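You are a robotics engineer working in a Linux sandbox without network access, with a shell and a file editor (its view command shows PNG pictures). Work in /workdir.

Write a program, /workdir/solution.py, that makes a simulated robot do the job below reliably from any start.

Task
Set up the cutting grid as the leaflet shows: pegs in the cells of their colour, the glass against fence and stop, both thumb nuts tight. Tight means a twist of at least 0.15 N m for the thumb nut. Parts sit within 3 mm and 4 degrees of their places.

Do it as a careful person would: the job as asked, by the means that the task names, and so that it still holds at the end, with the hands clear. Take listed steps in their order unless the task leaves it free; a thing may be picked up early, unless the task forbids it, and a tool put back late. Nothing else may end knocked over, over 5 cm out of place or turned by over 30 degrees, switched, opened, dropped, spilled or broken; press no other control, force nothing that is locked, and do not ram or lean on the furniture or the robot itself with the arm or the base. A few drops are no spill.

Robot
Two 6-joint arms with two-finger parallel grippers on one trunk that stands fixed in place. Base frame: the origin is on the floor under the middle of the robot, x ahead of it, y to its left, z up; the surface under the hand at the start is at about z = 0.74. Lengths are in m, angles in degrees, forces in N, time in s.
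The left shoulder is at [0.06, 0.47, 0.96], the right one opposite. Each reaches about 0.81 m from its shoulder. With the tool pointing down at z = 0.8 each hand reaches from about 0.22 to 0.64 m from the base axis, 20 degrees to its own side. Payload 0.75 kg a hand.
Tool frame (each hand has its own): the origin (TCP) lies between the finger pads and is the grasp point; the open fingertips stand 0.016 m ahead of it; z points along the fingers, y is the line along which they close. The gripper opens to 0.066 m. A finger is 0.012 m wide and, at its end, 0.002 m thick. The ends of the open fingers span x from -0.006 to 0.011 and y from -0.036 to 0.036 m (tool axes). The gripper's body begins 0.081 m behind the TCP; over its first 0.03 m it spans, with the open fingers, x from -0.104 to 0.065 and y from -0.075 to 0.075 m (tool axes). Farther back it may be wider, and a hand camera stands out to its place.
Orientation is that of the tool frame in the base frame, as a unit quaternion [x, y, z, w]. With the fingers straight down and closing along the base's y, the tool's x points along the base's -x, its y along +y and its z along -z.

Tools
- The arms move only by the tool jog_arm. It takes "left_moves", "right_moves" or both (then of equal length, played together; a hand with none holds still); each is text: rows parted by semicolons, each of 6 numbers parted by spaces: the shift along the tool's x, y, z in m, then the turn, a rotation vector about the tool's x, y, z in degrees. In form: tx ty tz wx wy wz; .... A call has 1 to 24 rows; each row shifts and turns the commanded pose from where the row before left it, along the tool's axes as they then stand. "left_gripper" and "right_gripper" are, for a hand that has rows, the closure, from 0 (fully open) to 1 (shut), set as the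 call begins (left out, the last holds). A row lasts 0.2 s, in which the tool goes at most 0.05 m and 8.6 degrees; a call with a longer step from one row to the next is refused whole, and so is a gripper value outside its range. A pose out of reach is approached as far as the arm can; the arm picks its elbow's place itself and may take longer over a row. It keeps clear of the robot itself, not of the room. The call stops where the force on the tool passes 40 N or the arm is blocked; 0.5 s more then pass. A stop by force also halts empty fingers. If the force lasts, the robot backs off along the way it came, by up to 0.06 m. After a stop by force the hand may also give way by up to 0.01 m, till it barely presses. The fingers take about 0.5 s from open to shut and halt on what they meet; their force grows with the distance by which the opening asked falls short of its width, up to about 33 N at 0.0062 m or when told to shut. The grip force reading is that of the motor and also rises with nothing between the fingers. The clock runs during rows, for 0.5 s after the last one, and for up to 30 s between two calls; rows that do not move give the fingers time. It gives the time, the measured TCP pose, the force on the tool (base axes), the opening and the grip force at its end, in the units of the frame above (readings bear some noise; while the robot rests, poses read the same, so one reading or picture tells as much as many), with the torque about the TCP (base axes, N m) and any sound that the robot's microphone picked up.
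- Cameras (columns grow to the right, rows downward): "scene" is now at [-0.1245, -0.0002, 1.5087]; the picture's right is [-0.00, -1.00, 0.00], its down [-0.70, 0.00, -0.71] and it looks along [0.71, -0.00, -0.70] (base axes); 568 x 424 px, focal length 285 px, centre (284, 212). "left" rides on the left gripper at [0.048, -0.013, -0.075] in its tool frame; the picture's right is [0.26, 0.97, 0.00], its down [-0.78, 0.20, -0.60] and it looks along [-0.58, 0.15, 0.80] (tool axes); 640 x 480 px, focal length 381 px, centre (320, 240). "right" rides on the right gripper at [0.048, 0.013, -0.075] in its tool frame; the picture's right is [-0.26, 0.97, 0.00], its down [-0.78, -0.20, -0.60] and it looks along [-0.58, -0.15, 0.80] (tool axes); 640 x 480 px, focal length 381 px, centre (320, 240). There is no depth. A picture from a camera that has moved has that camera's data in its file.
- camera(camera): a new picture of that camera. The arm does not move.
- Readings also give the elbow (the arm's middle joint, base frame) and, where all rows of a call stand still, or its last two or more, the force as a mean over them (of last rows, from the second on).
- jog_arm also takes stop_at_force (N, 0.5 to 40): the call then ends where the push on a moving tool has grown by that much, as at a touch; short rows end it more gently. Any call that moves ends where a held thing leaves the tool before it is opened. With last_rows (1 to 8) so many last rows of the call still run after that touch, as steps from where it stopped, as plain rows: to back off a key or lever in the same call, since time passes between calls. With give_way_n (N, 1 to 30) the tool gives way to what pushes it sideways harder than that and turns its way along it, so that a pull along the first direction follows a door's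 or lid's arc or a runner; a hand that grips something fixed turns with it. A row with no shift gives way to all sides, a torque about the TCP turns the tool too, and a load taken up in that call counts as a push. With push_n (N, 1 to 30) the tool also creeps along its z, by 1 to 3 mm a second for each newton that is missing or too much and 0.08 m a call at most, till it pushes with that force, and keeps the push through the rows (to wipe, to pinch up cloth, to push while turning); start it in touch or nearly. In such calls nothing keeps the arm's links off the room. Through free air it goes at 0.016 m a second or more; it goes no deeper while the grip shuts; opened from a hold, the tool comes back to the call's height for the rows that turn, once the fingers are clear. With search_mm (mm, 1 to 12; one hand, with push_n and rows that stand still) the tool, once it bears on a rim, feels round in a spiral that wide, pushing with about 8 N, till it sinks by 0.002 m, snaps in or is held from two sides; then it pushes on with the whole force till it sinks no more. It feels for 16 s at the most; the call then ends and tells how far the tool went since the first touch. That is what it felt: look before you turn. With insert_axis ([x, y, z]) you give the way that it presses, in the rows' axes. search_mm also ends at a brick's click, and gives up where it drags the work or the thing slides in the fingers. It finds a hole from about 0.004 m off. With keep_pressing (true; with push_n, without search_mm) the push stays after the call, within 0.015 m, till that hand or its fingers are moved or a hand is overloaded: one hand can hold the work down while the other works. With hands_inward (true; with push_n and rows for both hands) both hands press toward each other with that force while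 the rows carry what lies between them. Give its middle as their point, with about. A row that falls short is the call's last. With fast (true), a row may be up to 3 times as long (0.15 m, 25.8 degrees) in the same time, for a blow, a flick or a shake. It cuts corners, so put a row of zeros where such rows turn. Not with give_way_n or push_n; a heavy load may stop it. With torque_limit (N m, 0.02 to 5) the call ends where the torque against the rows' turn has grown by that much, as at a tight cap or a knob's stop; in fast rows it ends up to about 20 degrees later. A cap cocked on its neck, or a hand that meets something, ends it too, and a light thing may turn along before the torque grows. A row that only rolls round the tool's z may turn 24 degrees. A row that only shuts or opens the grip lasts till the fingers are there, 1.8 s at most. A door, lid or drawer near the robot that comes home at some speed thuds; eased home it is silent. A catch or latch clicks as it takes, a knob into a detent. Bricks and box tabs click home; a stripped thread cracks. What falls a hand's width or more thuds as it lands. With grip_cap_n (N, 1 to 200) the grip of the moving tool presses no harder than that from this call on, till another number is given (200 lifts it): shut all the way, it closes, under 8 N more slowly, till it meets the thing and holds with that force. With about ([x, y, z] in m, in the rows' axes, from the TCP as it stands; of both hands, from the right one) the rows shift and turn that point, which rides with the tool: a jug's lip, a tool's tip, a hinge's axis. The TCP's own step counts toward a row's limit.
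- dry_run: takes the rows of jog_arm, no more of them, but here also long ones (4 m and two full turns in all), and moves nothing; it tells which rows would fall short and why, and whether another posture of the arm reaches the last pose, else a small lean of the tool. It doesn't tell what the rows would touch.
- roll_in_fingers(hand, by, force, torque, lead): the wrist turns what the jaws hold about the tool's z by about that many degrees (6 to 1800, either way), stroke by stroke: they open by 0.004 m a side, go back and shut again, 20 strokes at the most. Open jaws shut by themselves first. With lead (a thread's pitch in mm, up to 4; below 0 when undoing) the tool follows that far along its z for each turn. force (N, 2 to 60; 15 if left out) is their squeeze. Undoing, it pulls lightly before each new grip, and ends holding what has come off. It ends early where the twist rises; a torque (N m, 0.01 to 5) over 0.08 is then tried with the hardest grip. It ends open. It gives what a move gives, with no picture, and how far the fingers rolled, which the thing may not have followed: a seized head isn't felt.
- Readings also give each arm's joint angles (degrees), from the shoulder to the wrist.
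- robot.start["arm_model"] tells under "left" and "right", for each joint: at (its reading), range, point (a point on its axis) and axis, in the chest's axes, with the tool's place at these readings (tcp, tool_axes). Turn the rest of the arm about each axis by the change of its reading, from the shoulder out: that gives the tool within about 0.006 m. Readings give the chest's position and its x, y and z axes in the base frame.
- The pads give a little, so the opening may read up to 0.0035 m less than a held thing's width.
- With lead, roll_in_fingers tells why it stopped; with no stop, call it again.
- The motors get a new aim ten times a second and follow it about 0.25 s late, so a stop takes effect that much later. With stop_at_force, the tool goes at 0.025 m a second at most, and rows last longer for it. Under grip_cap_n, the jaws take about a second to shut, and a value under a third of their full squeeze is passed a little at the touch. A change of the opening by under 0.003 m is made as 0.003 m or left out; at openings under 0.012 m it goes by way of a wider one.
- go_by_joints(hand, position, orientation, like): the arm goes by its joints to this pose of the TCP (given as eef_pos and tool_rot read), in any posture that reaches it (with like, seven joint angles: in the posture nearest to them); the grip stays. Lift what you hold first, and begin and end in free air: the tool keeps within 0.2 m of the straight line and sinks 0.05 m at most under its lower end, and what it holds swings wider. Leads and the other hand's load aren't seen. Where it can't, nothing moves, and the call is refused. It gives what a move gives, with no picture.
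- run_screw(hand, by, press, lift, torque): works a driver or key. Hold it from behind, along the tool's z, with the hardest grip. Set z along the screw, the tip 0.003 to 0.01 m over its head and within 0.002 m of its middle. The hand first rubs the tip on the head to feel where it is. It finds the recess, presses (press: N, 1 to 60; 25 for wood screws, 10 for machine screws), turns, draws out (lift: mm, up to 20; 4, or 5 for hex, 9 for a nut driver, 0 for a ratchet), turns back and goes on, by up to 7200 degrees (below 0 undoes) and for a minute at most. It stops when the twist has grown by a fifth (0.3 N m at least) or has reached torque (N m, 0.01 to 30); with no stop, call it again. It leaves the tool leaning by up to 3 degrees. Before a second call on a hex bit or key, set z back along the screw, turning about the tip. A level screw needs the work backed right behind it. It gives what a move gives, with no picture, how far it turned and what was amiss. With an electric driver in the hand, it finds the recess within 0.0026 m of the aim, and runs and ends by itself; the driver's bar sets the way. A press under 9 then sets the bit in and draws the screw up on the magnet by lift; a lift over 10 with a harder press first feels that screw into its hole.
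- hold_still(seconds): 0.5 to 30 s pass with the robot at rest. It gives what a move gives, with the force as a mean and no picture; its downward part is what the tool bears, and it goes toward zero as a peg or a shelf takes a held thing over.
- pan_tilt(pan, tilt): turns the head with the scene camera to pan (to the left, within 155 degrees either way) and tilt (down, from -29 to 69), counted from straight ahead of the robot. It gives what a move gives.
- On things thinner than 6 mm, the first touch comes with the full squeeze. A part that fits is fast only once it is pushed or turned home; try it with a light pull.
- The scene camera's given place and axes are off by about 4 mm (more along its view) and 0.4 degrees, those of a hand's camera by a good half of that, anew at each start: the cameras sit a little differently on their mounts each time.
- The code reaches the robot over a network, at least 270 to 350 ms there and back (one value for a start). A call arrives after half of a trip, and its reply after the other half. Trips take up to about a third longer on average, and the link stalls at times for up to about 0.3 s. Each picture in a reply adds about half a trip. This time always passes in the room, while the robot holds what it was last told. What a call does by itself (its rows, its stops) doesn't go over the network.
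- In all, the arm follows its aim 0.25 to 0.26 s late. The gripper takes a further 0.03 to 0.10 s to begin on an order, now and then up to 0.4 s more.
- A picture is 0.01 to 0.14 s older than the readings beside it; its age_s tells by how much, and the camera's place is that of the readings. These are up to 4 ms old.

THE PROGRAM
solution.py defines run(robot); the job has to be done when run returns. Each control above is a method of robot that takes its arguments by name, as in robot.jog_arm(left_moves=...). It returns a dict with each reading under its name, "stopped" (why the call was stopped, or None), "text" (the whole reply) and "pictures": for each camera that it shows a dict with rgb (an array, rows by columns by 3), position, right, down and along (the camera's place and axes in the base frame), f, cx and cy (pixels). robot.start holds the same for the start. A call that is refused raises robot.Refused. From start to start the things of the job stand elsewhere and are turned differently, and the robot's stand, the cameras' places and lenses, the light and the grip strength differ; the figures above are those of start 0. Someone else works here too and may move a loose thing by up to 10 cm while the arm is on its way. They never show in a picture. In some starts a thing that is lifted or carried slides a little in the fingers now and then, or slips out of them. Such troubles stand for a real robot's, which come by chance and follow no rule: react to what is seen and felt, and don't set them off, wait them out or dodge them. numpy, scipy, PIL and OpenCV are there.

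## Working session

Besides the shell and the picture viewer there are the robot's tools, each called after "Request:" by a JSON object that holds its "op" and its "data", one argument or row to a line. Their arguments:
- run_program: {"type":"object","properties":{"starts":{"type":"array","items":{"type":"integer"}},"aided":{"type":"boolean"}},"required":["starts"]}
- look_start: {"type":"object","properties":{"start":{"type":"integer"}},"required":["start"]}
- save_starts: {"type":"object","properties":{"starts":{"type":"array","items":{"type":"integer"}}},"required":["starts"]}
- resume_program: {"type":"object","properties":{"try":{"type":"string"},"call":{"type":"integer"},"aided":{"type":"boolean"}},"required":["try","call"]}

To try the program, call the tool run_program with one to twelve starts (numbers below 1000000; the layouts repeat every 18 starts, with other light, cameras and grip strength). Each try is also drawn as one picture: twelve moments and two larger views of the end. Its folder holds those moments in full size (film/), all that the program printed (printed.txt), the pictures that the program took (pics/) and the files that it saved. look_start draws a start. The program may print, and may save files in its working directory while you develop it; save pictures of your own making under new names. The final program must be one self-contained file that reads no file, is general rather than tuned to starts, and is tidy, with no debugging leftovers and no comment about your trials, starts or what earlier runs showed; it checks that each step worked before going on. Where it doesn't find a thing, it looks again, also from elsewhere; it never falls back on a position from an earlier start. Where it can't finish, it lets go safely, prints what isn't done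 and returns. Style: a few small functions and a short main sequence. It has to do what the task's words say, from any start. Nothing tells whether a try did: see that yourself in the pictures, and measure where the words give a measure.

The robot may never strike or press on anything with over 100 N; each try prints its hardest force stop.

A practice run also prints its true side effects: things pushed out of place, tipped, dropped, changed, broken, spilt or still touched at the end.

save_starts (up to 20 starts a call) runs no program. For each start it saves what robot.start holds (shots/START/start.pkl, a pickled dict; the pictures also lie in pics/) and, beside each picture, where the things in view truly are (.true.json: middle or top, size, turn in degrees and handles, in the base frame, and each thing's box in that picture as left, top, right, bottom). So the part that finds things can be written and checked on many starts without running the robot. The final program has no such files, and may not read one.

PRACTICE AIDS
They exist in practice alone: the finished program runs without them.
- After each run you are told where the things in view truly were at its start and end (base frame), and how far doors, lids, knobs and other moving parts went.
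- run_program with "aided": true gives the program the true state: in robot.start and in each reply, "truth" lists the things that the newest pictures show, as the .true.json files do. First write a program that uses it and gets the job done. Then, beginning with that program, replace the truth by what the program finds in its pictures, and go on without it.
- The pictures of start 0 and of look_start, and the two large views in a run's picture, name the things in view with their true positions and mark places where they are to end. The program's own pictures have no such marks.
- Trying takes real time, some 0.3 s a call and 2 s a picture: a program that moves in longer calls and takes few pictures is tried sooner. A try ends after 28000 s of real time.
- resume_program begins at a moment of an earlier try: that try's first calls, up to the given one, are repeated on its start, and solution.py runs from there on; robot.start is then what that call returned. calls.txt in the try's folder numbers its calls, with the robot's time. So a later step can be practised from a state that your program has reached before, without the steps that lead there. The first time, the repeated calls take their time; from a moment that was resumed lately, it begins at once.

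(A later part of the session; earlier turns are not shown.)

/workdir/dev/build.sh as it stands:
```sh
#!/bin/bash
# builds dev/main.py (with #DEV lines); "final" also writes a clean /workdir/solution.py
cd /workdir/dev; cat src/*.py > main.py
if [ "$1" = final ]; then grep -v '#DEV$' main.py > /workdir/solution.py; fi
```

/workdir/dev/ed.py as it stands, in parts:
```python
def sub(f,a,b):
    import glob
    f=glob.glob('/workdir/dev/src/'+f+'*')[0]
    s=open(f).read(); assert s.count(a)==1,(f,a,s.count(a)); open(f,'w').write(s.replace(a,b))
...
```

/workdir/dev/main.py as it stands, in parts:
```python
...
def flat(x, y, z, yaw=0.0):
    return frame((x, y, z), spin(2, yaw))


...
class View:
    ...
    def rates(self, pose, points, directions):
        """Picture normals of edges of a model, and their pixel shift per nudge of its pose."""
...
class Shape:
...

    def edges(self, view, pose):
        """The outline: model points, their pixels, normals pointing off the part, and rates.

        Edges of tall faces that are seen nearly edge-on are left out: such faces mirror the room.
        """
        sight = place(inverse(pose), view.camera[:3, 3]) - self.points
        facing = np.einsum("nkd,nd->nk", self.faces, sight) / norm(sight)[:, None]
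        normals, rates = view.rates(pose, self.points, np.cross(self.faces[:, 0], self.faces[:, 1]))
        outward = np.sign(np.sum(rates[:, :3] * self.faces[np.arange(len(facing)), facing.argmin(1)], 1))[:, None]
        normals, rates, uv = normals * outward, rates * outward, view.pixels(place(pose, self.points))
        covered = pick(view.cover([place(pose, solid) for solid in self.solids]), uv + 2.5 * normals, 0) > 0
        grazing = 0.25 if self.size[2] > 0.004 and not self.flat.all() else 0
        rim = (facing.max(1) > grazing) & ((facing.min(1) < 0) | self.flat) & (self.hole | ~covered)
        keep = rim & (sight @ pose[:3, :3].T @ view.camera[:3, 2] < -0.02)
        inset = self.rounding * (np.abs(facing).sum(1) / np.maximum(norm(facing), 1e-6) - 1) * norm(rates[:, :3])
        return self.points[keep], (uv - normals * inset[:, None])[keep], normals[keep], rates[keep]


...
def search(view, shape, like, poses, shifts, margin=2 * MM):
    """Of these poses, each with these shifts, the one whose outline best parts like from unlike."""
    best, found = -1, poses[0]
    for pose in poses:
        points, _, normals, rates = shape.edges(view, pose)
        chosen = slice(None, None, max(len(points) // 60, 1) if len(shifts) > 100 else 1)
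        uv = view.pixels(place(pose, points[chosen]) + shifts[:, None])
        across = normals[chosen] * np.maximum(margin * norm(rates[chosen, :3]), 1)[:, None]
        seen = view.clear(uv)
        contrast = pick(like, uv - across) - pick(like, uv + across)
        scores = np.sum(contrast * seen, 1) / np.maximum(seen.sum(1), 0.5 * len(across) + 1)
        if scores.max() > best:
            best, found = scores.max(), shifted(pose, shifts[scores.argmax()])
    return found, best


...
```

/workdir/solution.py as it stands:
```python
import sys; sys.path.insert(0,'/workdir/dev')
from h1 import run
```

```bash
cd /workdir/dev; cat src/j_scene.py src/k_plan.py
```

```text
# ---------------------------------------------------------------- the table as the head sees it

GRID = Shape("grey", [box(*2 * GRID_HALF / MM, -16, 0)], rounding=0)
REST = TABLE + 0.018                                     # where the glass lies at first
SPACING = 0.005
MAP = np.array([[(x, y, TABLE) for y in np.arange(-0.65, 0.65, SPACING)] for x in np.arange(0.15, 0.85, SPACING)])
BODY = np.array([(x, y, -0.081) for x in (-0.104, -0.02, 0.065) for y in (-0.085, 0, 0.085)])


def on_grid(grid, point, margin=0.0):
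    return bool((np.abs(place(inverse(grid), point)[:2]) < GRID_HALF + margin).all())


def find_grid(view):
    """The grid by its outline, turned as its coloured cells say; None if it doesn't show."""
    like, shifts = 1 - view.like("table"), lattice(0.36, 0.012)
    pose, contrast = search(view, GRID, like, [flat(0.44, 0, DECK, yaw * DEG) for yaw in range(0, 180, 6)],
                            shifts[np.abs(shifts[:, 0]) < 0.18], 0.014)
    log('  grid contrast', round(contrast, 2))  #DEV
    if contrast < 0.5:
        return None
    pose, _ = search(view, GRID, like, [pose @ flat(0, 0, 0, yaw * DEG) for yaw in range(-4, 5)],
                     lattice(0.012, 0.002), 0.004)

    def unlikeness(grid):
        return sum(view.sample(view.unlike[colour], place(grid, cell(*ij) + lattice(0.008, 0.004))).min()
                   for colour in ("red", "yellow") for ij in MARKED[colour])

    return min(pose, pose @ flat(0, 0, 0, np.pi), key=unlikeness)


def likeness(view, kind):
    """Map of how much each pixel of a far picture looks like this kind of part."""
    if kind == "nut":
        light = cv2.morphologyEx(view.light, cv2.MORPH_CLOSE, np.ones((3, 3)))
        dark = np.minimum(cv2.dilate(light, view.disk(0.05)), 0) - light
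        like = np.clip(4 * dark - 1.1, 0, 1) * np.clip(view.like("grey") + view.like("table"), 0, 1)
        return np.minimum(like, grow(cv2.morphologyEx(like, cv2.MORPH_OPEN, view.disk(0.0205)), 1))
    if kind == "bar":
        light = cv2.morphologyEx(view.light, cv2.MORPH_OPEN, np.ones_like(view.disk(0.01)))
        return view.like("grey") * np.clip(4 * light + 0.8, 0, 1)
    return view.like(SHAPES[kind].colour)


def find_parts(view, kind, allowed, grid):
    """Poses of the parts of this kind among the allowed pixels, the clearest first."""
    shape, like, found = SHAPES[kind], likeness(view, kind) * allowed, []
    _, _, stats, centres = cv2.connectedComponentsWithStats(np.uint8(like > 0.5))
    for area, uv in zip(stats[1:, cv2.CC_STAT_AREA], centres[1:, None]):
        height = DECK if on_grid(grid, view.ground(uv, DECK)[0]) else REST if kind == "glass" else TABLE
        guess = flat(*view.ground(uv, height + 0.7 * shape.size[2])[0, :2], height)
        if 0.25 < area / view.cover([place(guess, solid) for solid in shape.solids]).sum() < 3:
            poses = [guess @ flat(0, 0, 0, yaw * DEG) for yaw in range(0, 1 if kind == "nut" else 180, 6)]
            pose, contrast = search(view, shape, like, poses, lattice(0.012, 0.002), 0.003)
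            found += [(contrast + (height != DECK), pose)] * int(contrast > 0.42)
    log('  scene', kind, [(p[:2, 3].round(3), round(float(c), 2)) for c, p in found])  #DEV
    return [pose for _, pose in sorted(found, key=lambda f: -f[0])]


def on_map(layer, points):
    return pick(layer, (points[..., 1::-1] - MAP[0, 0, 1::-1]) / SPACING)


class Bench:
    """What is known of the table: the grid, the parts seated on it, the loose ones and the free room."""

    def __init__(self, robot):
        self.robot, self.arms = robot, [Arm(robot, side) for side in ("left", "right")]
        self.grid, self.seated, self.loose = None, [], []
        self.fitter = None                               # the arm that has yet to check what it fitted
        self.misfit = None                               # the job of refitting a part that failed its check
        self.doubted = []                                # spots where a closer look showed no part
        self.bias = np.zeros(3)

    def solids(self, kinds=SHAPES):
        return [place(self.grid @ PLACES[name], solid) for name in self.seated if kind_of(name) in kinds
                for solid in SHAPES[kind_of(name)].solids]

    def nearest(self, pose):
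        return min(self.arms, key=lambda arm: norm(pose[:3, 3] - arm.shoulder))

    def overview(self):
        """A picture from the head with both arms out of the way, and the grid's pose in it."""
        for arm in self.arms:
            park(arm)
        for pan, tilt in ((0, 52), (12, 46), (-12, 58)):
            self.robot.pan_tilt(pan=pan, tilt=tilt)
            reply = self.robot.camera(camera="scene")
            picture = reply["pictures"]["scene"]
            import dbg; dbg.report(reply)  #DEV
            view = View(picture, shifted(camera_pose(picture), self.bias), white_level(picture))
            if (grid := find_grid(view)) is not None:
                return view, grid
        raise Trouble("the grid is not in sight")

    def calibrate(self):
        """Calibrate the arms on the grid, and the head's camera on what they measured."""
        _, seen = self.overview()
        self.grid = calibrate(self.arms, seen)
        self.bias += self.grid[:3, 3] - seen[:3, 3]

    def parts_in(self, view, kind, blocked):
        """The loose parts of this kind on the table or the grid, outside the blocked pixels."""
        marks = [place(self.grid, cell(*ij) + lattice(0.01, 0.02)) for ij in MARKED.get(SHAPES[kind].colour, [])]
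        allowed = blocked + cv2.dilate(view.cover(marks + self.solids([kind])), view.disk(0.01)) == 0
        self.eye = view.camera[:3, 3]
        return [(kind, pose) for pose in find_parts(view, kind, allowed, self.grid)
                if (self.edge < pose[0, 3] < 0.8 or on_grid(self.grid, pose[:3, 3]))
                and sum(norm((pose[:3, 3] - spot)[:2]) < 0.012 for spot in self.doubted) < 2]

    def survey(self):
        """Find the grid, the table's near edge and the loose parts in the head's picture."""
        view, seen = self.overview()
        log('  survey', (gap(seen, self.grid) / UNITS)[[0, 1, 5]])  #DEV
        if norm(place(seen, GRID.solids[0]) - place(self.grid, GRID.solids[0])).max() > 0.018:
            self.grid = seen
        grid = view.cover([place(self.grid, GRID.solids[0])] + self.solids())
        other = cv2.morphologyEx(np.uint8(view.like("table") < 0.5), cv2.MORPH_CLOSE, np.ones((3, 3)))
        large = cv2.morphologyEx(other & ~grid, cv2.MORPH_OPEN, view.disk(0.073))
        self.edge = MAP[np.argmax((pick(other, view.pixels(MAP), 0) == 0).mean(1) > 0.3), 0, 0]
        missing = [kind_of(name) for name in PLACES if name not in self.seated]
        self.loose = [part for kind in SHAPES if kind in missing
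                      for part in self.parts_in(view, kind, grow(large, 1))[:missing.count(kind)]]
        parts = [place(pose, solid) for kind, pose in self.loose if kind != "glass" for solid in SHAPES[kind].solids]
        self.map_table(view, other, large, grow(grid, 3), grow(view.cover(parts), 3))
        draw(view, [(SHAPES[k], p) for k, p in self.loose] + [(GRID, self.grid)], 'survey')  #DEV

    def scan(self, kind):
        """Look for a part all over the table with the hands' cameras."""
        for arm in self.arms:
            for x, y in ((0.35, 0.45), (0.58, 0.35), (0.58, 0.05), (0.33, 0.1)):
                arm.go(viewpoint(arm, np.array([x, arm.sign * y, TABLE]), TABLE + 0.2), within=1)
                view = arm.look()
                found = [(kind, pose) for _, pose in self.parts_in(view, kind, view.hidden)
                         if on_map(self.heights, pose[None, :3, 3]) < TABLE + 0.03]
                draw(view, [(SHAPES[k], p) for k, p in found], 'scan')  #DEV
                if found:
                    self.loose += found[:1]
                    return park(arm)
            park(arm)
        raise Trouble(f"the {kind} is not in sight")

    def map_table(self, view, other, large, grid, parts):
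        """Map the room around each spot, what is in the way and how high the leaflet leans."""
        other, large, grid, parts = (pick(mask, view.pixels(MAP), 0) > 0 for mask in (other, large, grid, parts))
        beyond = MAP[..., 0] > self.edge + 0.025
        self.room = cv2.distanceTransform(np.uint8(~(other | grid | parts)), cv2.DIST_L2, 5) * SPACING
        fixed = cv2.morphologyEx(np.uint8(other & beyond & ~grid & ~parts), cv2.MORPH_OPEN, np.ones((2, 2)))
        self.fixed = MAP[cv2.morphologyEx(fixed, cv2.MORPH_GRADIENT, np.ones((2, 2))) > 0]
        self.heights = TABLE + 1.4 * SPACING * np.cumsum(grow(np.uint8(large & beyond & ~grid), 2), 0)

    def mask_parts(self, view):
        """This picture, with the pegged parts on the grid counted as hiding things."""
        view.hidden |= grow(view.cover(self.solids(("stop", "fence", "foot"))), 3)
        return view

    def clash(self, tool, width):
        """How far the fingertips, open around this width, would reach into the table, the grid or its parts."""
        half, to_grid = width / 2 + 0.009, inverse(self.grid)
        tips = place(to_grid @ tool, np.r_[corners((TOE, -half, TIP), (HEEL, half, TIP)),
                                           corners((TOE, -width / 2, TIP), (HEEL, width / 2, TIP))])
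        floor = np.full(len(tips), TABLE - DECK)
        for solid in GRID.solids + [place(to_grid, solid) for solid in self.solids()]:
            over = ((tips > solid.min(0) - 0.001) & (tips < solid.max(0) + 0.001))[:, :2].all(1)
            floor[over] = np.maximum(floor[over], solid[:, 2].max() + 0.001)
        return max(np.max(floor - tips[:, 2]), 0)

    def headroom(self, tool):
        """How far the gripper's body stays above the leaflet."""
        points = place(tool, BODY)
        return np.min(points[:, 2] - on_map(self.heights, points))


# ---------------------------------------------------------------- planning

FARTHEST = 0.56                                          # an arm that reaches farther is too straight for fine work
LEAN = {"stop": 10, "fence": 10, "foot": 10, "glass": 30, "bar": 20, "nut": 0}   # most pitch for fitting, degrees
OFFSETS = {"fence": (-14, -30), "glass": (-10, 10, -25, 25, -40, 40), "bar": (0, -20, 20, -40, 40),   # mm off the middle
           "fence on edge": (-14,), "fence upside down": (-36,), "bar on edge": (-25,), "bar upside down": (-25,)}


def strain(arm, points, margin=0.0):
    """How far these points lie outside the range in which the arm does fine work."""
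    return (np.maximum(norm((points - arm.shoulder)[..., :2]) - FARTHEST + margin, 0)
            + np.maximum(arm.least_x() + 0.006 + margin - points[..., 0], 0))


def choose_job(bench, names):
    """The hardest of these places, with the part and the arm that suit it best."""
    def effort(name, pose, arm):
        there, here = (norm((p[:3, 3] - arm.shoulder)[:2]) for p in (bench.grid @ PLACES[name], pose))
        return there + 0.1 * here + 5 * max(here - FARTHEST, 0) * (arm is not bench.nearest(pose))

    if not any(kind == kind_of(name) for kind, _ in bench.loose for name in names):
        bench.scan(kind_of(names[0]))
    jobs = [min(options, key=lambda job: effort(*job)) for name in names
            if (options := [(name, pose, arm) for kind, pose in bench.loose if kind == kind_of(name) for arm in bench.arms])]
    return max(jobs, key=lambda job: effort(*job))


def in_the_way(grid, shift, points):
    """For each point: whether the sliding grid would come too close to it."""
    local = place(inverse(grid), points - np.linspace(0, 1, 9)[:, None, None] * shift)
    distance = (np.abs(local[..., :2]) - GRID_HALF).max(-1)
    return distance.min(0) < np.minimum(distance[0], 0.025) - 0.003


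def plan_slide(bench, name, part, arm):
    """The shift that brings this place, and the next ones if it can, within reach; and the parts in its way."""
    shifts = lattice(0.24, 0.008)
    others = [(kind, pose) for kind, pose in bench.loose if pose is not part]
    costs = 0.1 * norm(shifts) + 5 * strain(arm, (bench.grid @ PLACES[name])[:3, 3] + shifts, 0.015)
    for k, later in enumerate(n for n in PLACES if n != name and n not in bench.seated):
        arms = [bench.nearest(pose) for kind, pose in others if kind == kind_of(later)] or bench.arms
        strains = np.min([strain(a, (bench.grid @ PLACES[later])[:3, 3] + shifts, 0.01) for a in arms], 0)
        costs += 1.5 * 0.7**k * np.minimum(strains, 0.02)
    overhang = bench.edge - 0.015 - place(bench.grid, GRID.solids[0])[:, 0].min()
    good = (strain(arm, (bench.grid @ PLACES[name])[:3, 3] + shifts, 0.004) == 0) & (shifts[:, 0] > min(overhang, -MM))
    movable = [(kind, pose) for kind, pose in bench.loose if kind != "glass" and not on_grid(bench.grid, pose[:3, 3])]
    plans = []
    for cost, shift in zip(costs[good], shifts[good]):
        if not in_the_way(bench.grid, shift, bench.fixed).any():
            blocking = [(kind, pose) for kind, pose in movable
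                        if in_the_way(bench.grid, shift, place(pose, SHAPES[kind].points[::8])).any()]
            plans.append((cost + 0.05 * len(blocking), shift, blocking))
    if not plans:
        raise Trouble("there is no room to slide the grid within reach")
    return min(plans, key=lambda plan: plan[0])[1:]


def choose_walls(bench, shift):
    """The arm and the free cell by which the grid slides most easily."""
    parts = [(kind_of(name), bench.grid @ PLACES[name]) for name in bench.seated] + bench.loose
    taken = np.concatenate([place(pose, SHAPES[kind].points) for kind, pose in parts])[:, :2]
    grasps = [wall_grasp(i, j, turn * DEG) for i in range(1, COLUMNS - 1) for j in range(1, ROWS - 1)
              if norm(taken - place(bench.grid, cell(i, j))[:2]).min() > 0.036 for turn in range(0, 360, 90)]

    def comfort(option):
        arm, tool = option[0], bench.grid @ option[1]
        return min(arm.ease(tool), arm.ease(shifted(tool, shift)), 20 * DEG) - 0.5 * norm(option[1][:2, 3])

    return max(itertools.product(bench.arms, grasps), key=comfort)


def grasps_of(kind):
    """Ways to take a part, each with what speaks against it and the turns of its place that it fits."""
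    turns = {"nut": range(0, 360, 30), "foot": range(0, 360, 90), "stop": range(0, 360, 90)}.get(kind, (0, 180))
    for turn, pitch, offset in itertools.product(turns, range(-30, 50, 10), OFFSETS.get(kind, (0,))):
        along = offset * MM * np.cos(turn * DEG)
        fits = kind in LEAN and abs(pitch) <= LEAN[kind] and (kind == "nut" or turn % 180 == 0)
        flips = [0] if kind == "nut" else [0 if along > 0 else np.pi] if kind == "glass" else [0, np.pi]
        yield grasp_pose(kind, turn * DEG, pitch * DEG, along), abs(pitch) / 10 + (offset / 25)**2, flips * fits


def choose_grasp(bench, arm, kind, pose, target=None):
    """The best grasp, and the target as it suits that grasp; None if the part has to be set down nearer first."""
    def awkwardness(tool):
        q = arm.joints(tool)
        return (max(45 - q[2] / DEG, 0)**2 / 60 + 100 * max(0.04 - bench.headroom(tool), 0) + 0.2 * abs(q[5])
                + (1000 * (0.1 - arm.ease(tool)) if arm.ease(tool) < 0 else 0))

    options = []
    for grasp, cost, flips in grasps_of(kind):
        cost += awkwardness(pose @ grasp) + min(bench.clash(pose @ grasp, span_of(kind, grasp)) / MM, 20)
        options.append((cost + (50 if kind == "glass" else 3), grasp, None))
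        for turned in [target @ flat(0, 0, 0, flip) for flip in flips if target is not None]:
            options.append((cost + (kind != "nut") * awkwardness(bench.grid @ turned @ grasp), grasp, turned))
    cost, grasp, target = min(options, key=lambda option: option[0])
    log('  grasp', round(cost, 1), 'along', round(grasp[0, 3], 3), 'pitch', round(np.arccos(-grasp[2, 2]) / DEG), arm.joints(pose @ grasp) / DEG, None if target is None else arm.joints(bench.grid @ target @ grasp) / DEG, round(bench.headroom(pose @ grasp), 3))  #DEV
    if cost > 50:
        raise Trouble(f"the {kind} is out of reach")
    return grasp, target


def free_spot(bench, held):
    """A clear spot within good reach on the arm's side of the table, off the grid's way."""
    arm, (length, width, _) = held.arm, held.shape.size
    spots, spine = MAP[::3, ::3].reshape(-1, 3), np.outer(np.linspace(-0.5, 0.5, 9), (length - width, 0, 0))
    costs = (norm(spots[:, :2] - (0.42, arm.sign * 0.48)) + 3 * strain(arm, spots, 0.02)
             + np.maximum(0.12 - (np.abs(place(inverse(bench.grid), spots)[:, :2]) - GRID_HALF).max(1), 0))
    options = []
    for heading in range(-90, 91, 15):
        turned = flat(0, 0, 0, heading * DEG - yaw_of(inverse(held.hold) @ DOWN))
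        rooms = on_map(bench.room, spots[:, None] + place(turned, spine)).min(1) - width / 2
        options += [(cost + 10 * max(0.035 - room, 0) + abs(heading) / 2000, shifted(turned, spot))
                    for spot, cost, room in zip(spots, costs, rooms) if room > 0.012 and cost < 0.6]
    for _, pose in sorted(options, key=lambda option: option[0]):
        if arm.ease(held.tool_for(pose)) > 3 * DEG and bench.headroom(held.tool_for(pose)) > 0.03:
            return pose
    return held.origin


def meeting(held, taker):
    """Where in the air the held part, a quarter turn on, suits both arms; the giver's tool, the pose, the grasp."""
    kind, before, after = TOPPLED[held.kind]
    turned = inverse(held.hold @ frame(before * MM * UP, spin(0, -np.pi / 2)) @ frame(-after * MM * UP))
    along = turned[0, 3] - 0.05 * np.sign(turned[0, 3])
    options = itertools.product([flat(x, y, TABLE + 0.16, yaw * DEG) for x in (0.32, 0.36, 0.4)
                                 for y in np.arange(-0.15, 0.16, 0.05) for yaw in range(0, 360, 15)],
                                [grasp_pose(kind, turn, 0, along) for turn in (0, np.pi)])
    pose, grasp = max(options, key=lambda o: min(held.arm.ease(o[0] @ turned, 140 * DEG), taker.ease(o[0] @ o[1])))
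    log('===== turn over', held.kind, pose[:2, 3], round(yaw_of(pose) / DEG), held.arm.joints(pose @ turned) / DEG, taker.joints(pose @ grasp) / DEG)  #DEV
    return pose @ turned, pose, grasp


# ---------------------------------------------------------------- the job

STAGES = (["stop", "fence"], ["foot 1", "foot 2"], ["glass"], ["bar"], ["nut 1", "nut 2"])
LEVELS = {"stop": (0, -10), "fence": (0, -10), "foot": (0, -10),   # mm above the grid at which a part may rest
          "glass": (0, 16), "bar": (2, 17), "nut": (-4, 2)}


def levels(bench, kind, pose):
    """The heights at which a part that is seen about there may rest."""
    heights = [] if on_grid(bench.grid, pose[:3, 3]) else [TABLE] + [REST] * (kind == "glass")
    if on_grid(bench.grid, pose[:3, 3], SHAPES[kind].size[0] / 2 - 0.014):
        heights += [DECK + level * MM for level in LEVELS.get(kind, (0,))]
    return heights


def fetch(bench, arm, kind, pose, target=None):
    """Look from above how a part lies and pick it up; also the target as it suits the grasp."""
    rise(arm)
    arm.go(viewpoint(arm, pose[:3, 3]), within=1)
    view = bench.mask_parts(arm.look())
    guesses = [(posture, guess @ flat(0, 0, 0, yaw)) for posture in SHAPES if kind_of(posture) == kind
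               for guess in along_sight(pose, bench.eye, levels(bench, posture, pose))
               for yaw in (0, np.pi)[:1 + ("edge" in posture)]]
    bench.doubted.append(pose[:3, 3])
    kind, pose = locate(view, guesses, 0.03, (30 if kind in ("stop", "foot") else 15) * DEG)
    bench.doubted.pop()
    grasp, target = choose_grasp(bench, arm, kind, pose, target)
    guesses = along_sight(flat(*pose[:3, 3], yaw_of(pose)), view.camera[:3, 3], levels(bench, kind, pose))
    held = take(bench, arm, kind, [pose] + guesses, grasp)
    arm.move(shifted(arm.pose, 0.03 * UP), step=0.01)
    held.look()
    return held, target


def turn_over(bench, held):
    """Roll a toppled part a quarter turn in the air, where the other hand takes it from above."""
    giver, taker = held.arm, bench.arms[held.arm.sign > 0]
    tool, pose, grasp = meeting(held, taker)
    rise(giver, tool[2, 3])
    giver.go(tool)
    try:
        held = take(bench, taker, TOPPLED[held.kind][0], [pose], grasp)
    except Trouble:
        let_go(taker, height=pose[2, 3] + 0.08)
        park(taker)
        raise
    giver.grip(giver.width + 0.02, rows=5)
    giver.held = None
    giver.go(giver.pose @ frame((0, 0, -0.06)), within=1)
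    park(giver)
    put_aside(bench, held)


def put_aside(bench, held):
    """Put the part on a free spot, or the glass back where it lay flat."""
    rested = held.kind == "glass" and held.origin[2, 2] > np.cos(2.5 * DEG)
    log('===== aside', held.kind, rested, None if rested else free_spot(bench, held)[:2, 3])  #DEV
    set_down(held, held.origin if rested else free_spot(bench, held))


def empty_hands(bench):
    """Put down what is still carried and take both arms away."""
    for arm in bench.arms:
        if arm.held and arm.width > 0.008:
            put_aside(bench, arm.held)
        park(arm)


def bring_grid(bench, name, part, arm):
    """Slide the grid so that the arm reaches this place, or first clear a part out of its way."""
    shift, blocking = plan_slide(bench, name, part, arm)
    log('===== slide', shift, 'from', bench.grid[:2, 3].round(3), 'blocking', [k for k, _ in blocking])  #DEV
    if blocking:
        kind, pose = blocking[0]
        put_aside(bench, fetch(bench, bench.nearest(pose), kind, pose)[0])
    else:
        slide_grid(bench, *choose_walls(bench, shift), shift)


def advance(bench, stage):
    """Look at the table and take one step toward filling the places of this stage."""
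    empty_hands(bench)
    bench.survey()
    if bench.fitter:
        name, part, arm = bench.seated[-1], None, bench.fitter
    else:
        name, part, arm = bench.misfit or choose_job(bench, [name for name in stage if name not in bench.seated])
    bench.misfit = None
    log('===== job', name, arm.side, None if part is None else part[:2, 3].round(3), (bench.grid @ PLACES[name])[:2, 3].round(3))  #DEV
    if strain(arm, (bench.grid @ PLACES[name])[:3, 3]) > 0:
        return bring_grid(bench, name, part, arm)
    measure_grid(bench, arm)
    if not bench.fitter:
        held, target = fetch(bench, arm, kind_of(name), part, PLACES[name])
        if held.kind in TOPPLED and held.hold[2, 2] < -np.cos(8 * DEG):
            return turn_over(bench, held)
        if target is None:
            return put_aside(bench, held)
        {"glass": lay_glass, "nut": start_nut}.get(held.kind, insert)(bench, held, target)
        bench.seated, bench.fitter = bench.seated + [name], arm
    finish(bench)


def persist(bench, step, done):
    """Repeat a step until it is done or has failed too often."""
    troubles = 0
    for _ in range(32):
        if done() or troubles > 11:
            break
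        try:
            step()
        except (Trouble, ValueError, bench.robot.Refused) as trouble:
            print("Trouble:", trouble)
            import traceback; log('TROUBLE', trouble, '' if isinstance(trouble, Trouble) else traceback.format_exc())  #DEV
            troubles += 1
    return done()


def run(robot):
    bench = Bench(robot)
    going = persist(bench, bench.calibrate, lambda: bench.grid is not None)
    for stage in STAGES:
        import dbg; dbg.save(bench, stage)  #DEV
        going = going and persist(bench, lambda: advance(bench, stage),
                                  lambda: set(stage) <= set(bench.seated) and not bench.fitter)
    persist(bench, lambda: empty_hands(bench), lambda: all(arm.parked for arm in bench.arms))
    bench.overview()  #DEV
    left = [name for name in PLACES if name not in bench.seated] + bench.seated[-1:] * bool(bench.fitter)
    print("Not done: " + ", ".join(left) if left else "The cutting grid is set up.")
```

```bash
cd /workdir/dev; cat h1.py; echo ------; cat t61.py; echo ------; cat t62.py; echo ------; cat devtools.py; echo -----; cat ed.py; cat ls_ lx show.py
```

```text
"""practice harness: drops parts on purpose on their way, to test the recovery"""
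import sys; sys.path.insert(0,'/workdir/dev')
import main, dbg, json
from main import *
PLAN=json.load(open('/workdir/dev/h1.json'))
def run(robot):
    rng=np.random.default_rng(int(abs(robot.start['left_eef_pos'][0])*1e4)+PLAN['seed']+int(robot.start['pictures']['left']['rgb'].sum())%1000)
    left=dict(PLAN['drops']); state={'drop':None,'fails':0}
    bench=Bench(robot); persist(bench,bench.calibrate,lambda: bench.grid is not None)
    approach0=main.approach
    def approach(bench,held,target):
        k=held.kind; arm=held.arm
        if state['drop']:
            log('RECOVERED',k,'fails',state['fails']); state['drop']=None
            if rng.random()<PLAN['fit']: return approach0(bench,held,target)
        if left.get(k,0)<=0 or held.__dict__.get('near'): held.near=True; return approach0(bench,held,target)
        left[k]-=1; rise(arm)
        goal=held.tool_for(bench.grid@target,max(TRAVEL-held.tool_for(bench.grid@target)[2,3],.05))
        for _ in range(100):
            side=np.array([rng.uniform(.33,.58),bench.grid[1,3]+arm.sign*rng.uniform(.2,.3),goal[2,3]])
            s=rng.uniform(.25,1); yaw=(1-s)*rng.uniform(-110,110)*DEG
            tool=frame(side+s*(goal[:3,3]-side),spin(2,yaw)@goal[:3,:3]@spin(1,rng.normal()*7*DEG)@spin(0,rng.normal()*PLAN.get('roll',3)*DEG))
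            if arm.ease(tool)>0 and bench.headroom(tool)>.03: break
        arm.go(shifted(tool,.004*UP),within=1)
        arm.grip(min(arm.width+.008,OPEN)); arm.held=None
        state['drop']=k; state['fails']=-1
        log('DROP',k,round(s,2)); raise Trouble('test drop')
    def approach1(bench,held,target):
        r=approach(bench,held,target); held.near=True; return r
    main.approach=approach1
    for stage in STAGES[:PLAN['stages']]:
        dbg.save(bench,stage); troubles=0
        while True:
            if set(stage)<=set(bench.seated) and not bench.fitter:
                k=kind_of(bench.seated[-1])
                if left.get(k,0)<=0 or k=='nut': break
                name=bench.seated.pop(); bench.misfit=(name,bench.grid@PLACES[name],state['arm']); log('UNSEAT',name)
            try:
                f0=main.finish
                def fin(b): state['arm']=b.fitter; return f0(b)
                main.finish=fin
                try: advance(bench,stage)
                finally: main.finish=f0
            except (Trouble,ValueError,robot.Refused) as t:
                import traceback; log('TROUBLE',t,'' if isinstance(t,Trouble) else traceback.format_exc())
                state['fails']+=1; troubles+=str(t)!='test drop'
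                if state['drop'] and state['fails']>=6 or troubles>14:
                    print('STUCK',state['drop'],t); log('STUCK',state['drop']); empty_hands(bench); bench.overview(); return
    empty_hands(bench); bench.overview(); print('all recovered')
------
from t30 import *
import main,re,sys,time
from multiprocessing import Pool
# posture classification on stored far views
def job(a):
    f,kind,tr=a
    v,(p,),_=load(f)
    if v.tool[2,3]<.86: return None
    z0=p[2,3]; base=TABLE if abs(z0-TABLE)<.006 else None
    hs=lambda k:[TABLE] if base else [TABLE]+[DECK+l*MM for l in LEVELS.get(k,(0,))]
    p=flat(*p[:3,3],yaw_of(p))@flat(.004,-.003,0,2*DEG)
    g=[(k,q@flat(0,0,0,y)) for k in SHAPES if kind_of(k)==kind for q in along_sight(p,v.camera[:3,3],hs(k)) for y in (0,np.pi)[:1+('edge' in k)]]
    t=time.time()
    try: k,q=locate(v,g,.03,15*DEG)
    except Trouble: return (f[14:],tr,'none')
    F=main.FITS; b=[x[:5] for x in F if x[5] is q][0]; o=max([x[:5] for x in F if x[0]!=k],key=lambda x:x[2]+x[3])
    return (f[14:],tr,' '.join(map(str,b)),'|',' '.join(map(str,o)),round(b[2]+b[3]-o[2]-o[3],2),round(time.time()-t,1))
jobs=[]
for d in sorted(glob.glob('/workdir/runs/05[679]_start*')+glob.glob('/workdir/runs/060_start*')):
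    L=open(d+'/log.txt').read().split('\n'); tr=''
    for i,l in enumerate(L):
        if l.startswith('TRUTH'): tr=l
        m=re.match(r'  locate (fence|bar) ',l)
        if m and m.group(1) in sys.argv[1:] and 'CHECK' not in L[i+2]:
            t=re.search(r'TILT %s (\d+)'%m.group(1),tr)
            jobs.append((d+'/'+L[i+1].strip()[1:-1]+'.pk',m.group(1),int(t.group(1)) if t else 0))
with Pool(2) as P: R=[r for r in P.map(job,jobs) if r]
pickle.dump(R,open('/tmp/R.pkl','wb'))
def want(t): return 'edge' if 60<t<120 else 'upside' if t>=120 else ''
ok=[r for r in R if len(r)>3 and ((want(r[1]) in r[2]) if want(r[1]) else r[2].split()[1] in('True','False'))]
for w in ('','edge','upside'):
    m=[r[5] for r in ok if want(r[1])==w]; print(w,len(m),len([r for r in R if want(r[1])==w]),np.quantile(m,[0,.1,.5]) if m else '')
for r in R:
    if r not in ok or r[5]<.06: print(*r)
print('time',np.median([r[6] for r in ok]),max(r[6] for r in ok))
------
from t30 import *
import main
from common import sheet
ims=[]
kind=sys.argv[1]
for a in sys.argv[2:]:
    r,s,n=a.split('_'); v,(p,),_=load('/workdir/runs/%s_start%s/d%03d.pk'%(r,s,int(n)))
    z0=p[2,3]; base=TABLE if abs(z0-TABLE)<.006 else None
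    hs=lambda k:[TABLE] if base else [TABLE]+[DECK+l*MM for l in LEVELS.get(k,(0,))]
    p=flat(*p[:3,3],yaw_of(p))@flat(.004,-.003,0,2*DEG)
    g=[(k,q@flat(0,0,0,y)) for k in SHAPES if kind_of(k)==kind for q in along_sight(p,v.camera[:3,3],hs(k)) for y in (0,np.pi)[:1+('edge' in k)]]
    try: locate(v,g,.03,15*DEG)
    except Trouble: pass
    F=sorted(main.FITS,key=lambda x:-x[2]-x[3]); f1=F[0]; f2=[f for f in F if f[0]!=f1[0]][0]
    uv=v.pixels(place(f1[5],np.concatenate(SHAPES[f1[0]].solids))); c=(uv.min(0)+uv.max(0))/2; h=np.ptp(uv,axis=0).max()/2+12
    for f in (f1,f2):
        s=240/h; M=np.float32([[s,0,240-s*c[0]],[0,s,240-s*c[1]]])
        im=cv2.warpAffine(np.clip(v.rgb*1.3,0,255).astype(np.uint8),M,(480,480),flags=cv2.INTER_CUBIC)
        for q in SHAPES[f[0]].edges(v,f[5])[1]: cv2.circle(im,tuple(np.int32((q*s+M[:,2])*16)),14,(0,255,255),-1,cv2.LINE_AA,4)
        cv2.putText(im,a+' '+' '.join(map(str,f[:5])),(4,470),0,.5,(255,255,0)); ims.append(im)
sheet(ims,4,'v.png')
------
import numpy as np,cv2
from PIL import Image
np.set_printoptions(suppress=True,linewidth=200,precision=2)
N=[0]; ON=[True]
def log(*a):
    if ON[0]: print(*a,file=open('log.txt','a'))
def draw(v,items,name=None,grid=None):
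    if not ON[0]: return
    import main
    im=np.clip(v.rgb*1.4,0,255).astype(np.uint8); im[v.hidden>0]//=2; im[v.hidden>0,2]+=40
    def dots(uv,c):
        for p in uv[(np.abs(uv)<2000).all(1)]: cv2.circle(im,tuple(np.int32(p*16)),12,c,-1,cv2.LINE_AA,4)
    if grid is not None: P=main.place(grid,main.WALLS); dots(v.pixels(P[v.sees(P)]),(255,0,255))
    for shape,pose,*c in items:
        dots(shape.edges(v,pose)[1],c[0] if c else (0,255,255))
    if name:
        N[0]+=1; Image.fromarray(im).save('d%03d_%s.jpg'%(N[0],name),quality=90); log('      [d%03d]'%N[0])
        if name[:3] in('loc','gri','che','sli','sur','cal','wat'):
            import pickle; p=dict(v.raw[0]); p['rgb']=np.array(p['rgb']); pickle.dump(((p,)+v.raw[1:],[it[1] for it in items],grid),open('d%03d.pk'%N[0],'wb'))
    return im
-----
def sub(f,a,b):
    import glob
    f=glob.glob('/workdir/dev/src/'+f+'*')[0]
    s=open(f).read(); assert s.count(a)==1,(f,a,s.count(a)); open(f,'w').write(s.replace(a,b))
def redef(f,name,text):
    """replace top-level def (or 4-space method when name starts with '.')"""
    import glob,re
    f=glob.glob('/workdir/dev/src/'+f+'*')[0]; s=open(f).read()
    if name[0]=='.':
        a=s.index('    def '+name[1:]+'('); m=re.search(r'\n\n(    def |    @|\n|$)',s[a:]); b=a+m.start()
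        s=s[:a]+text.strip('\n')+s[b:] if text else s[:a]+s[b+2:]
    else:
        a=s.index('\ndef '+name+'(')+1 if '\ndef '+name+'(' in s else s.index('def '+name+'(')
        b=s.find('\n\n\n',a); b=len(s)-1 if b<0 else b
        s=s[:a]+text.strip('\n')+s[b:] if text else s[:a]+s[b+3:]
    open(f,'w').write(s)
#!/bin/bash
# short log: ls_ RUN [start]
grep -E 'TRUTH|=====|TROUBLE|CHECK|SAVED|  grasp|started|twists|survey' /workdir/runs/$1_start${2:-*}/log.txt | cut -c1-${W:-170}
#!/bin/bash
# lx RUN START PATTERN BEFORE AFTER [nth]: log around the nth match
f=/workdir/runs/$1_start$2/log.txt
awk '/^      \[d/{printf " %s",$1;next}{printf "\n%s",$0}' $f > /tmp/lx.txt
n=$(grep -n -E "$3" /tmp/lx.txt | sed -n "${6:-1}p" | cut -d: -f1)
sed -n "$((n>$4?n-$4:1)),$((n+$5))p" /tmp/lx.txt | cut -c1-${W:-150}
import sys,glob; sys.path.insert(0,'/workdir/dev')
from common import *
# show.py SCALE RUN[_start]:n,n,n ...
sc=float(sys.argv[1]); ims=[]
for arg in sys.argv[2:]:
    r,ns=arg.split(':'); r=r.split('_'); d=sorted(glob.glob('/workdir/runs/%s_start%s'%(r[0],r[1] if len(r)>1 else '*')))[-1]
    for a in ns.split(','):
        for f in sorted(glob.glob(d+'/d%03d_*.jpg'%int(a)) if a.isdigit() else glob.glob(d+'/'+a)):
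            im=cv2.resize(np.array(Image.open(f).convert('RGB')),(int(640*sc),int(480*sc)),interpolation=cv2.INTER_AREA); cv2.putText(im,d.split('start')[-1]+' '+f.split('/')[-1][:-4],(4,im.shape[0]-6),0,.5,(255,255,0)); ims.append(im)
sheet(ims,min(len(ims),max(1,int(1950/ims[0].shape[1]))),'/workdir/dev/v.png')
```

```bash
cd /workdir/dev; cp solution_055.py /workdir/solution.py; cat t30.py; W=170 ./ls_ 061 143 | tail -40; grep -n "locate fence" -A1 /workdir/runs/061_start143/log.txt | tail -40 | cut -c1-200
```

```text
import sys,pickle,glob; sys.path.insert(0,'/workdir/dev')
from main import *
import devtools; devtools.ON[0]=False
np.set_printoptions(suppress=True,precision=2,linewidth=200)
def load(f):
    raw,poses,grid=pickle.load(open(f,'rb')); return View(*raw),poses,grid
if __name__=='__main__':
  G=flat(.386,.072,DECK,-6*DEG)
  for n in (1,2,3):
    v,_,_=load('/workdir/runs/052_start51/d%03d.pk'%n)
    import main
    old=main.match_cells
    def mc(view,pose,clear,most):
        r=old(view,pose,clear,most); pose=r[0]
        for c in MARKED:
            for ij in MARKED[c]:
                p=place(pose,cell(*ij))[None]
                print(c,ij,clear(p),view.sample(view.rgb,p),view.sample(view.light,p),view.sample(view.like(c),p),{k:round(float(view.sample(u,p)[0]),2) for k,u in view.unlike.items() if view.sample(u,p)[0]<.6})
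        print(r[1]); return r
    main.match_cells=mc; fit_grid(v,G,cells=3); main.match_cells=old
TRUTH grid(433 -130 -91) stop[-117 1 -10 0]
  survey [0.15 0.19 0.38]
===== job fence left [0.42 0.48] [ 0.39 -0.05]
===== slide [0.02 0.18 0.  ] from [ 0.44 -0.13] blocking []
TRUTH grid(453 53 -92) stop[-117 -1 -10 0]
  survey [-2.07 -1.33  0.55]
===== job fence left [0.42 0.48] [0.41 0.14]
  grasp 0.5 along -0.014 pitch 0 [  0.79  34.37 109.97  -0.    35.66   0.25] [-42.35  50.66  75.95  -0.08  53.36  48.99] 0.11
TROUBLE test drop 
TRUTH grid(453 53 -92) TILT fence 90 at [0.515, 0.226, 0.749] stop[-117 -1 -10 0]
  survey [-1.33 -0.26  0.29]
===== job fence left [0.52 0.22] [0.41 0.13]
  grasp 3.4 along 0.014 pitch 0 [-29.28  57.16  66.48  -0.    56.37 -25.21] None 0.101
TROUBLE the fence on edge is not where it was seen 
TRUTH grid(453 53 -92) TILT fence 90 at [0.451, 0.299, 0.749] stop[-117 -1 -10 0]
  survey [-1.17 -0.25  0.29]
===== job fence left [0.45 0.3 ] [0.41 0.13]
  grasp 5.1 along -0.036 pitch 0 [-25.67  41.58  98.49   0.    39.93 -21.36] None 0.1
TROUBLE the fence upside down is not where it was seen 
TRUTH grid(453 53 -92) TILT fence 90 at [0.451, 0.299, 0.749] stop[-117 -1 -10 0]
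  survey [-1.38 -0.05  0.3 ]
===== job fence left [0.45 0.3 ] [0.41 0.13]
  grasp 5.1 along -0.036 pitch 0 [-25.66  41.57  98.51   0.    39.91 -21.33] None 0.1
TROUBLE the fence upside down is not where it was seen 
TRUTH grid(453 53 -92) TILT fence 90 at [0.451, 0.299, 0.749] stop[-117 -1 -10 0]
  survey [-1.15 -0.05  0.3 ]
===== job fence left [0.45 0.3 ] [0.41 0.13]
  grasp 5.1 along -0.036 pitch 0 [-25.68  41.56  98.54   0.    39.9  -21.38] None 0.1
TROUBLE the fence upside down is not where it was seen 
TRUTH grid(453 53 -92) TILT fence 90 at [0.451, 0.299, 0.749] stop[-117 -1 -10 0]
  survey [-1.39 -0.33  0.28]
===== job fence left [0.45 0.3 ] [0.41 0.13]
  grasp 5.1 along -0.036 pitch 0 [-25.67  41.65  98.34   0.    40.   -21.38] None 0.1
TROUBLE the fence upside down is not where it was seen 
TRUTH grid(453 53 -92) TILT fence 90 at [0.451, 0.299, 0.749] stop[-117 -1 -10 0]
  survey [-1.22 -0.13  0.29]
===== job fence left [0.45 0.3 ] [0.41 0.13]
  grasp 5.1 along -0.036 pitch 0 [-25.72  41.55  98.55   0.    39.9  -21.4 ] None 0.1
TROUBLE the fence upside down is not where it was seen 
TRUTH grid(453 53 -92) TILT fence 90 at [0.451, 0.299, 0.749] stop[-117 -1 -10 0]
142-      [d023]
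--
262:  locate fence False 0.88 0.99 0.0 [ 1.79  2.74  0.    0.   -0.   -0.18] ('fence upside down', True, np.float64(0.88), np.float64(0.94), np.float64(1.5))
263-      [d042]
--
265:  locate fence False 0.99 0.99 0.0 [ 0.59  0.18  0.    0.   -0.   -0.16]
266-      [d043]
--
287:  locate fence on edge False 0.86 0.88 0.0 [  6.51   1.     0.     0.    -0.   177.15] ('fence', True, np.float64(0.57), np.float64(0.66), np.float64(9.2))
288-      [d047]
--
290:  locate fence on edge False 0.73 0.99 0.0 [-0.22 -1.12  0.   -0.   -0.    0.11]
291-      [d048]
--
299:  locate fence False 1.0 0.84 160.0 [-1.19 -1.05 -0.   -0.   -0.    0.22]
300-      [d050]
--
340:  locate fence False 1.0 0.99 0.0 [-1.22 -2.46  0.   -0.   -0.   -5.46] ('fence upside down', True, np.float64(0.89), np.float64(0.93), np.float64(-1.8))
341-      [d056]
--
343:  locate fence False 1.0 1.0 0.0 [-0.5   0.09  0.   -0.   -0.    0.  ]
344-      [d057]
--
367:  locate fence on edge False 0.98 0.98 -0.0 [ 0.69 -1.28 -0.    0.    0.    1.93] ('fence', True, np.float64(0.93), np.float64(0.92), np.float64(4.4))
368-      [d061]
--
385:  locate fence upside down False 0.91 0.95 0.0 [ 6.37 -1.51  0.    0.   -0.   -4.31] ('fence', True, np.float64(0.93), np.float64(0.92), np.float64(-0.3))
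386-      [d065]
--
403:  locate fence upside down False 0.89 0.94 0.0 [ 1.81 -1.33  0.    0.   -0.   -4.33] ('fence', True, np.float64(0.93), np.float64(0.92), np.float64(-0.2))
404-      [d069]
--
421:  locate fence upside down False 0.86 0.94 0.0 [ 5.46 -1.44  0.    0.   -0.   -4.31] ('fence', True, np.float64(0.92), np.float64(0.92), np.float64(-0.3))
422-      [d073]
--
439:  locate fence upside down False 0.88 0.95 0.0 [ 6.56 -1.66  0.    0.   -0.   -4.29] ('fence on edge', True, np.float64(0.92), np.float64(0.94), np.float64(4.3))
440-      [d077]
--
457:  locate fence upside down False 0.86 0.95 0.0 [ 6.1  -1.5   0.    0.   -0.   -4.33] ('fence', True, np.float64(0.92), np.float64(0.92), np.float64(-0.4))
458-      [d081]
```

```bash
cd /workdir/dev; OMP_NUM_THREADS=1 python t62.py fence 061_143_65
```

```text
(no output)
```

View /workdir/dev/v.png

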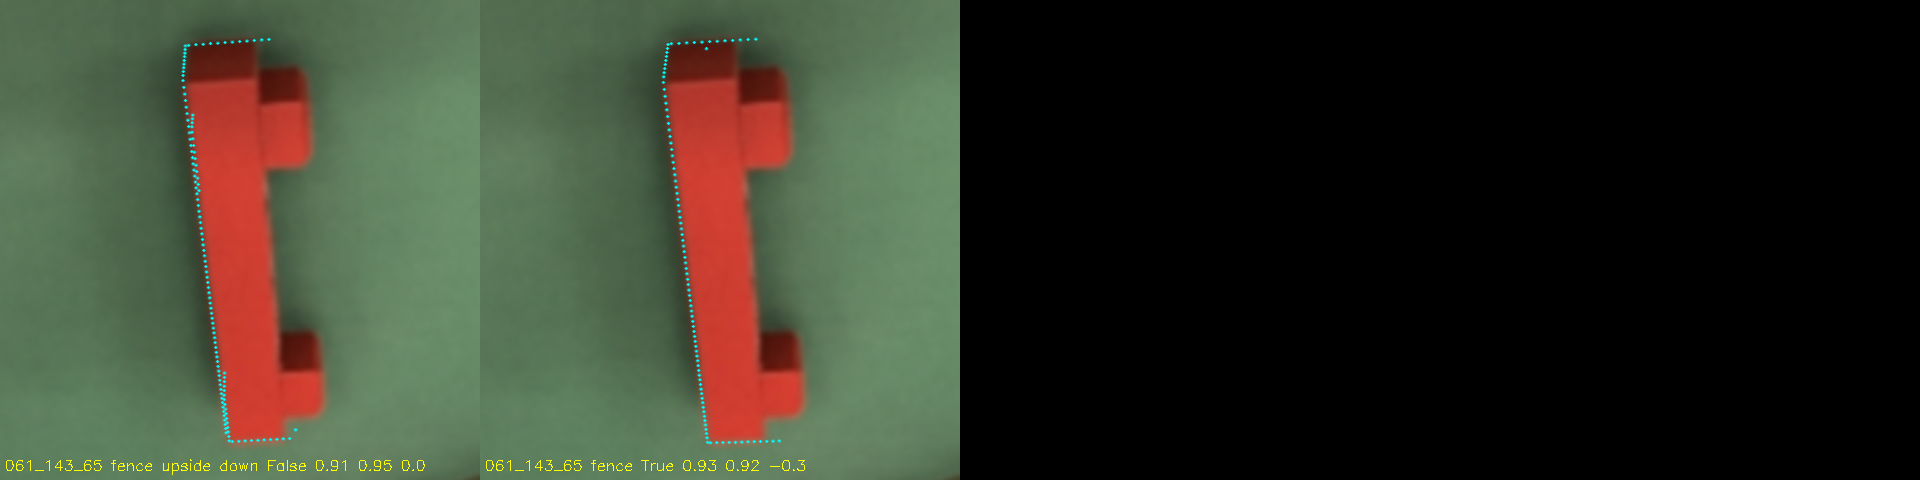

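```bash
cd /workdir/dev; cp -r src src_061; cat > /tmp/x.py <<'EOF'
from ed import *
sub('e','''    def edges(self, view, pose):
        """The outline: model points, their pixels, normals pointing off the part, and rates.

        Edges of tall faces that are seen nearly edge-on are left out: such faces mirror the room.
        """''','''    def edges(self, view, pose, whole=False):
        """The outline: model points, their pixels, normals pointing off the part, and rates.

        Unless it is whole, edges of tall faces seen nearly edge-on are left out: such faces mirror the room.
        """''')
sub('e',"if self.size[2] > 0.004 and not self.flat.all() else 0","if self.size[2] > 0.004 and not (whole or self.flat.all()) else 0")
sub('e',"points, _, normals, rates = shape.edges(view, pose)","points, _, normals, rates = shape.edges(view, pose, whole=True)")
EOF
PYTHONPATH=. python /tmp/x.py; ./build.sh; sed -i "s#glob.glob('/workdir/runs/060_start\*')#glob.glob('/workdir/runs/06*_start*')#" t61.py; nproc; time OMP_NUM_THREADS=1 python t61.py fence
```

```text
2
 46 48 [-0.11 -0.03  0.26]
edge 49 51 [0.14 0.29 0.5 ]
upside 27 28 [-0.09  0.08  0.24]
056_start100/d033.pk 0 fence False 1.0 0.98 0.0 | fence upside down True 0.95 0.99 -5.0 0.04 0.6
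056_start108/d014.pk 0 fence False 0.99 0.98 0.0 | fence upside down True 0.97 0.99 -2.8 0.01 0.8
057_start120/d016.pk 0 fence False 1.0 0.72 -0.0 | fence upside down True 0.86 0.96 -0.4 -0.1 0.5
057_start120/d022.pk 0 fence False 0.99 0.68 -0.0 | fence upside down True 0.82 0.95 -0.9 -0.1 0.5
057_start122/d003.pk 0 fence False 0.89 0.96 0.0 | fence upside down True 0.96 0.9 8.1 -0.01 0.8
057_start127/d003.pk 0 fence False 0.96 0.92 -0.0 | fence upside down True 0.96 0.93 -0.3 -0.01 0.8
057_start127/d008.pk 0 fence upside down False 0.98 0.98 -0.0 | fence True 0.91 0.88 -1.3 0.17 0.7
057_start127/d012.pk 0 fence upside down False 0.98 0.98 -0.0 | fence True 0.97 0.9 -1.6 0.09 0.8
057_start127/d058.pk 180 fence upside down False 0.87 0.97 -0.0 | fence True 0.83 0.96 -1.4 0.05 0.9
057_start127/d066.pk 180 fence upside down False 0.84 0.97 -0.0 | fence True 0.86 0.95 -6.9 0.0 2.0
057_start127/d070.pk 180 fence upside down False 0.81 0.97 -0.0 | fence True 0.91 0.96 -9.1 -0.09 2.0
057_start130/d018.pk 0 fence False 0.72 0.58 -0.0 | fence upside down True 0.7 0.6 -0.4 -0.0 0.8
057_start130/d050.pk 168 fence on edge True 0.75 0.73 15.6 | fence upside down True 0.65 0.65 9.1 0.18 0.9
057_start131/d026.pk 0 fence False 1.0 0.79 -0.0 | fence upside down True 0.89 0.96 -0.2 -0.06 0.7
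059_start132/d027.pk 0 fence False 1.0 0.77 -0.0 | fence upside down True 0.96 0.92 0.8 -0.11 0.8
060_start134/d013.pk 0 fence False 0.91 0.67 -0.0 | fence upside down True 0.77 0.92 2.7 -0.11 0.8
061_start143/d023.pk 95 fence upside down False 0.72 0.55 16.0 | fence True 0.86 0.42 21.4 -0.01 1.2
061_start143/d042.pk 0 fence False 0.89 0.99 0.0 | fence upside down True 0.88 0.95 1.5 0.05 0.5
061_start143/d050.pk 90 fence False 0.99 0.48 6.0 | fence upside down True 0.87 0.53 0.1 0.07 1.2
time 0.8 2.0
real	1m13.602s
user	2m15.206s
sys	0m1.959s
```

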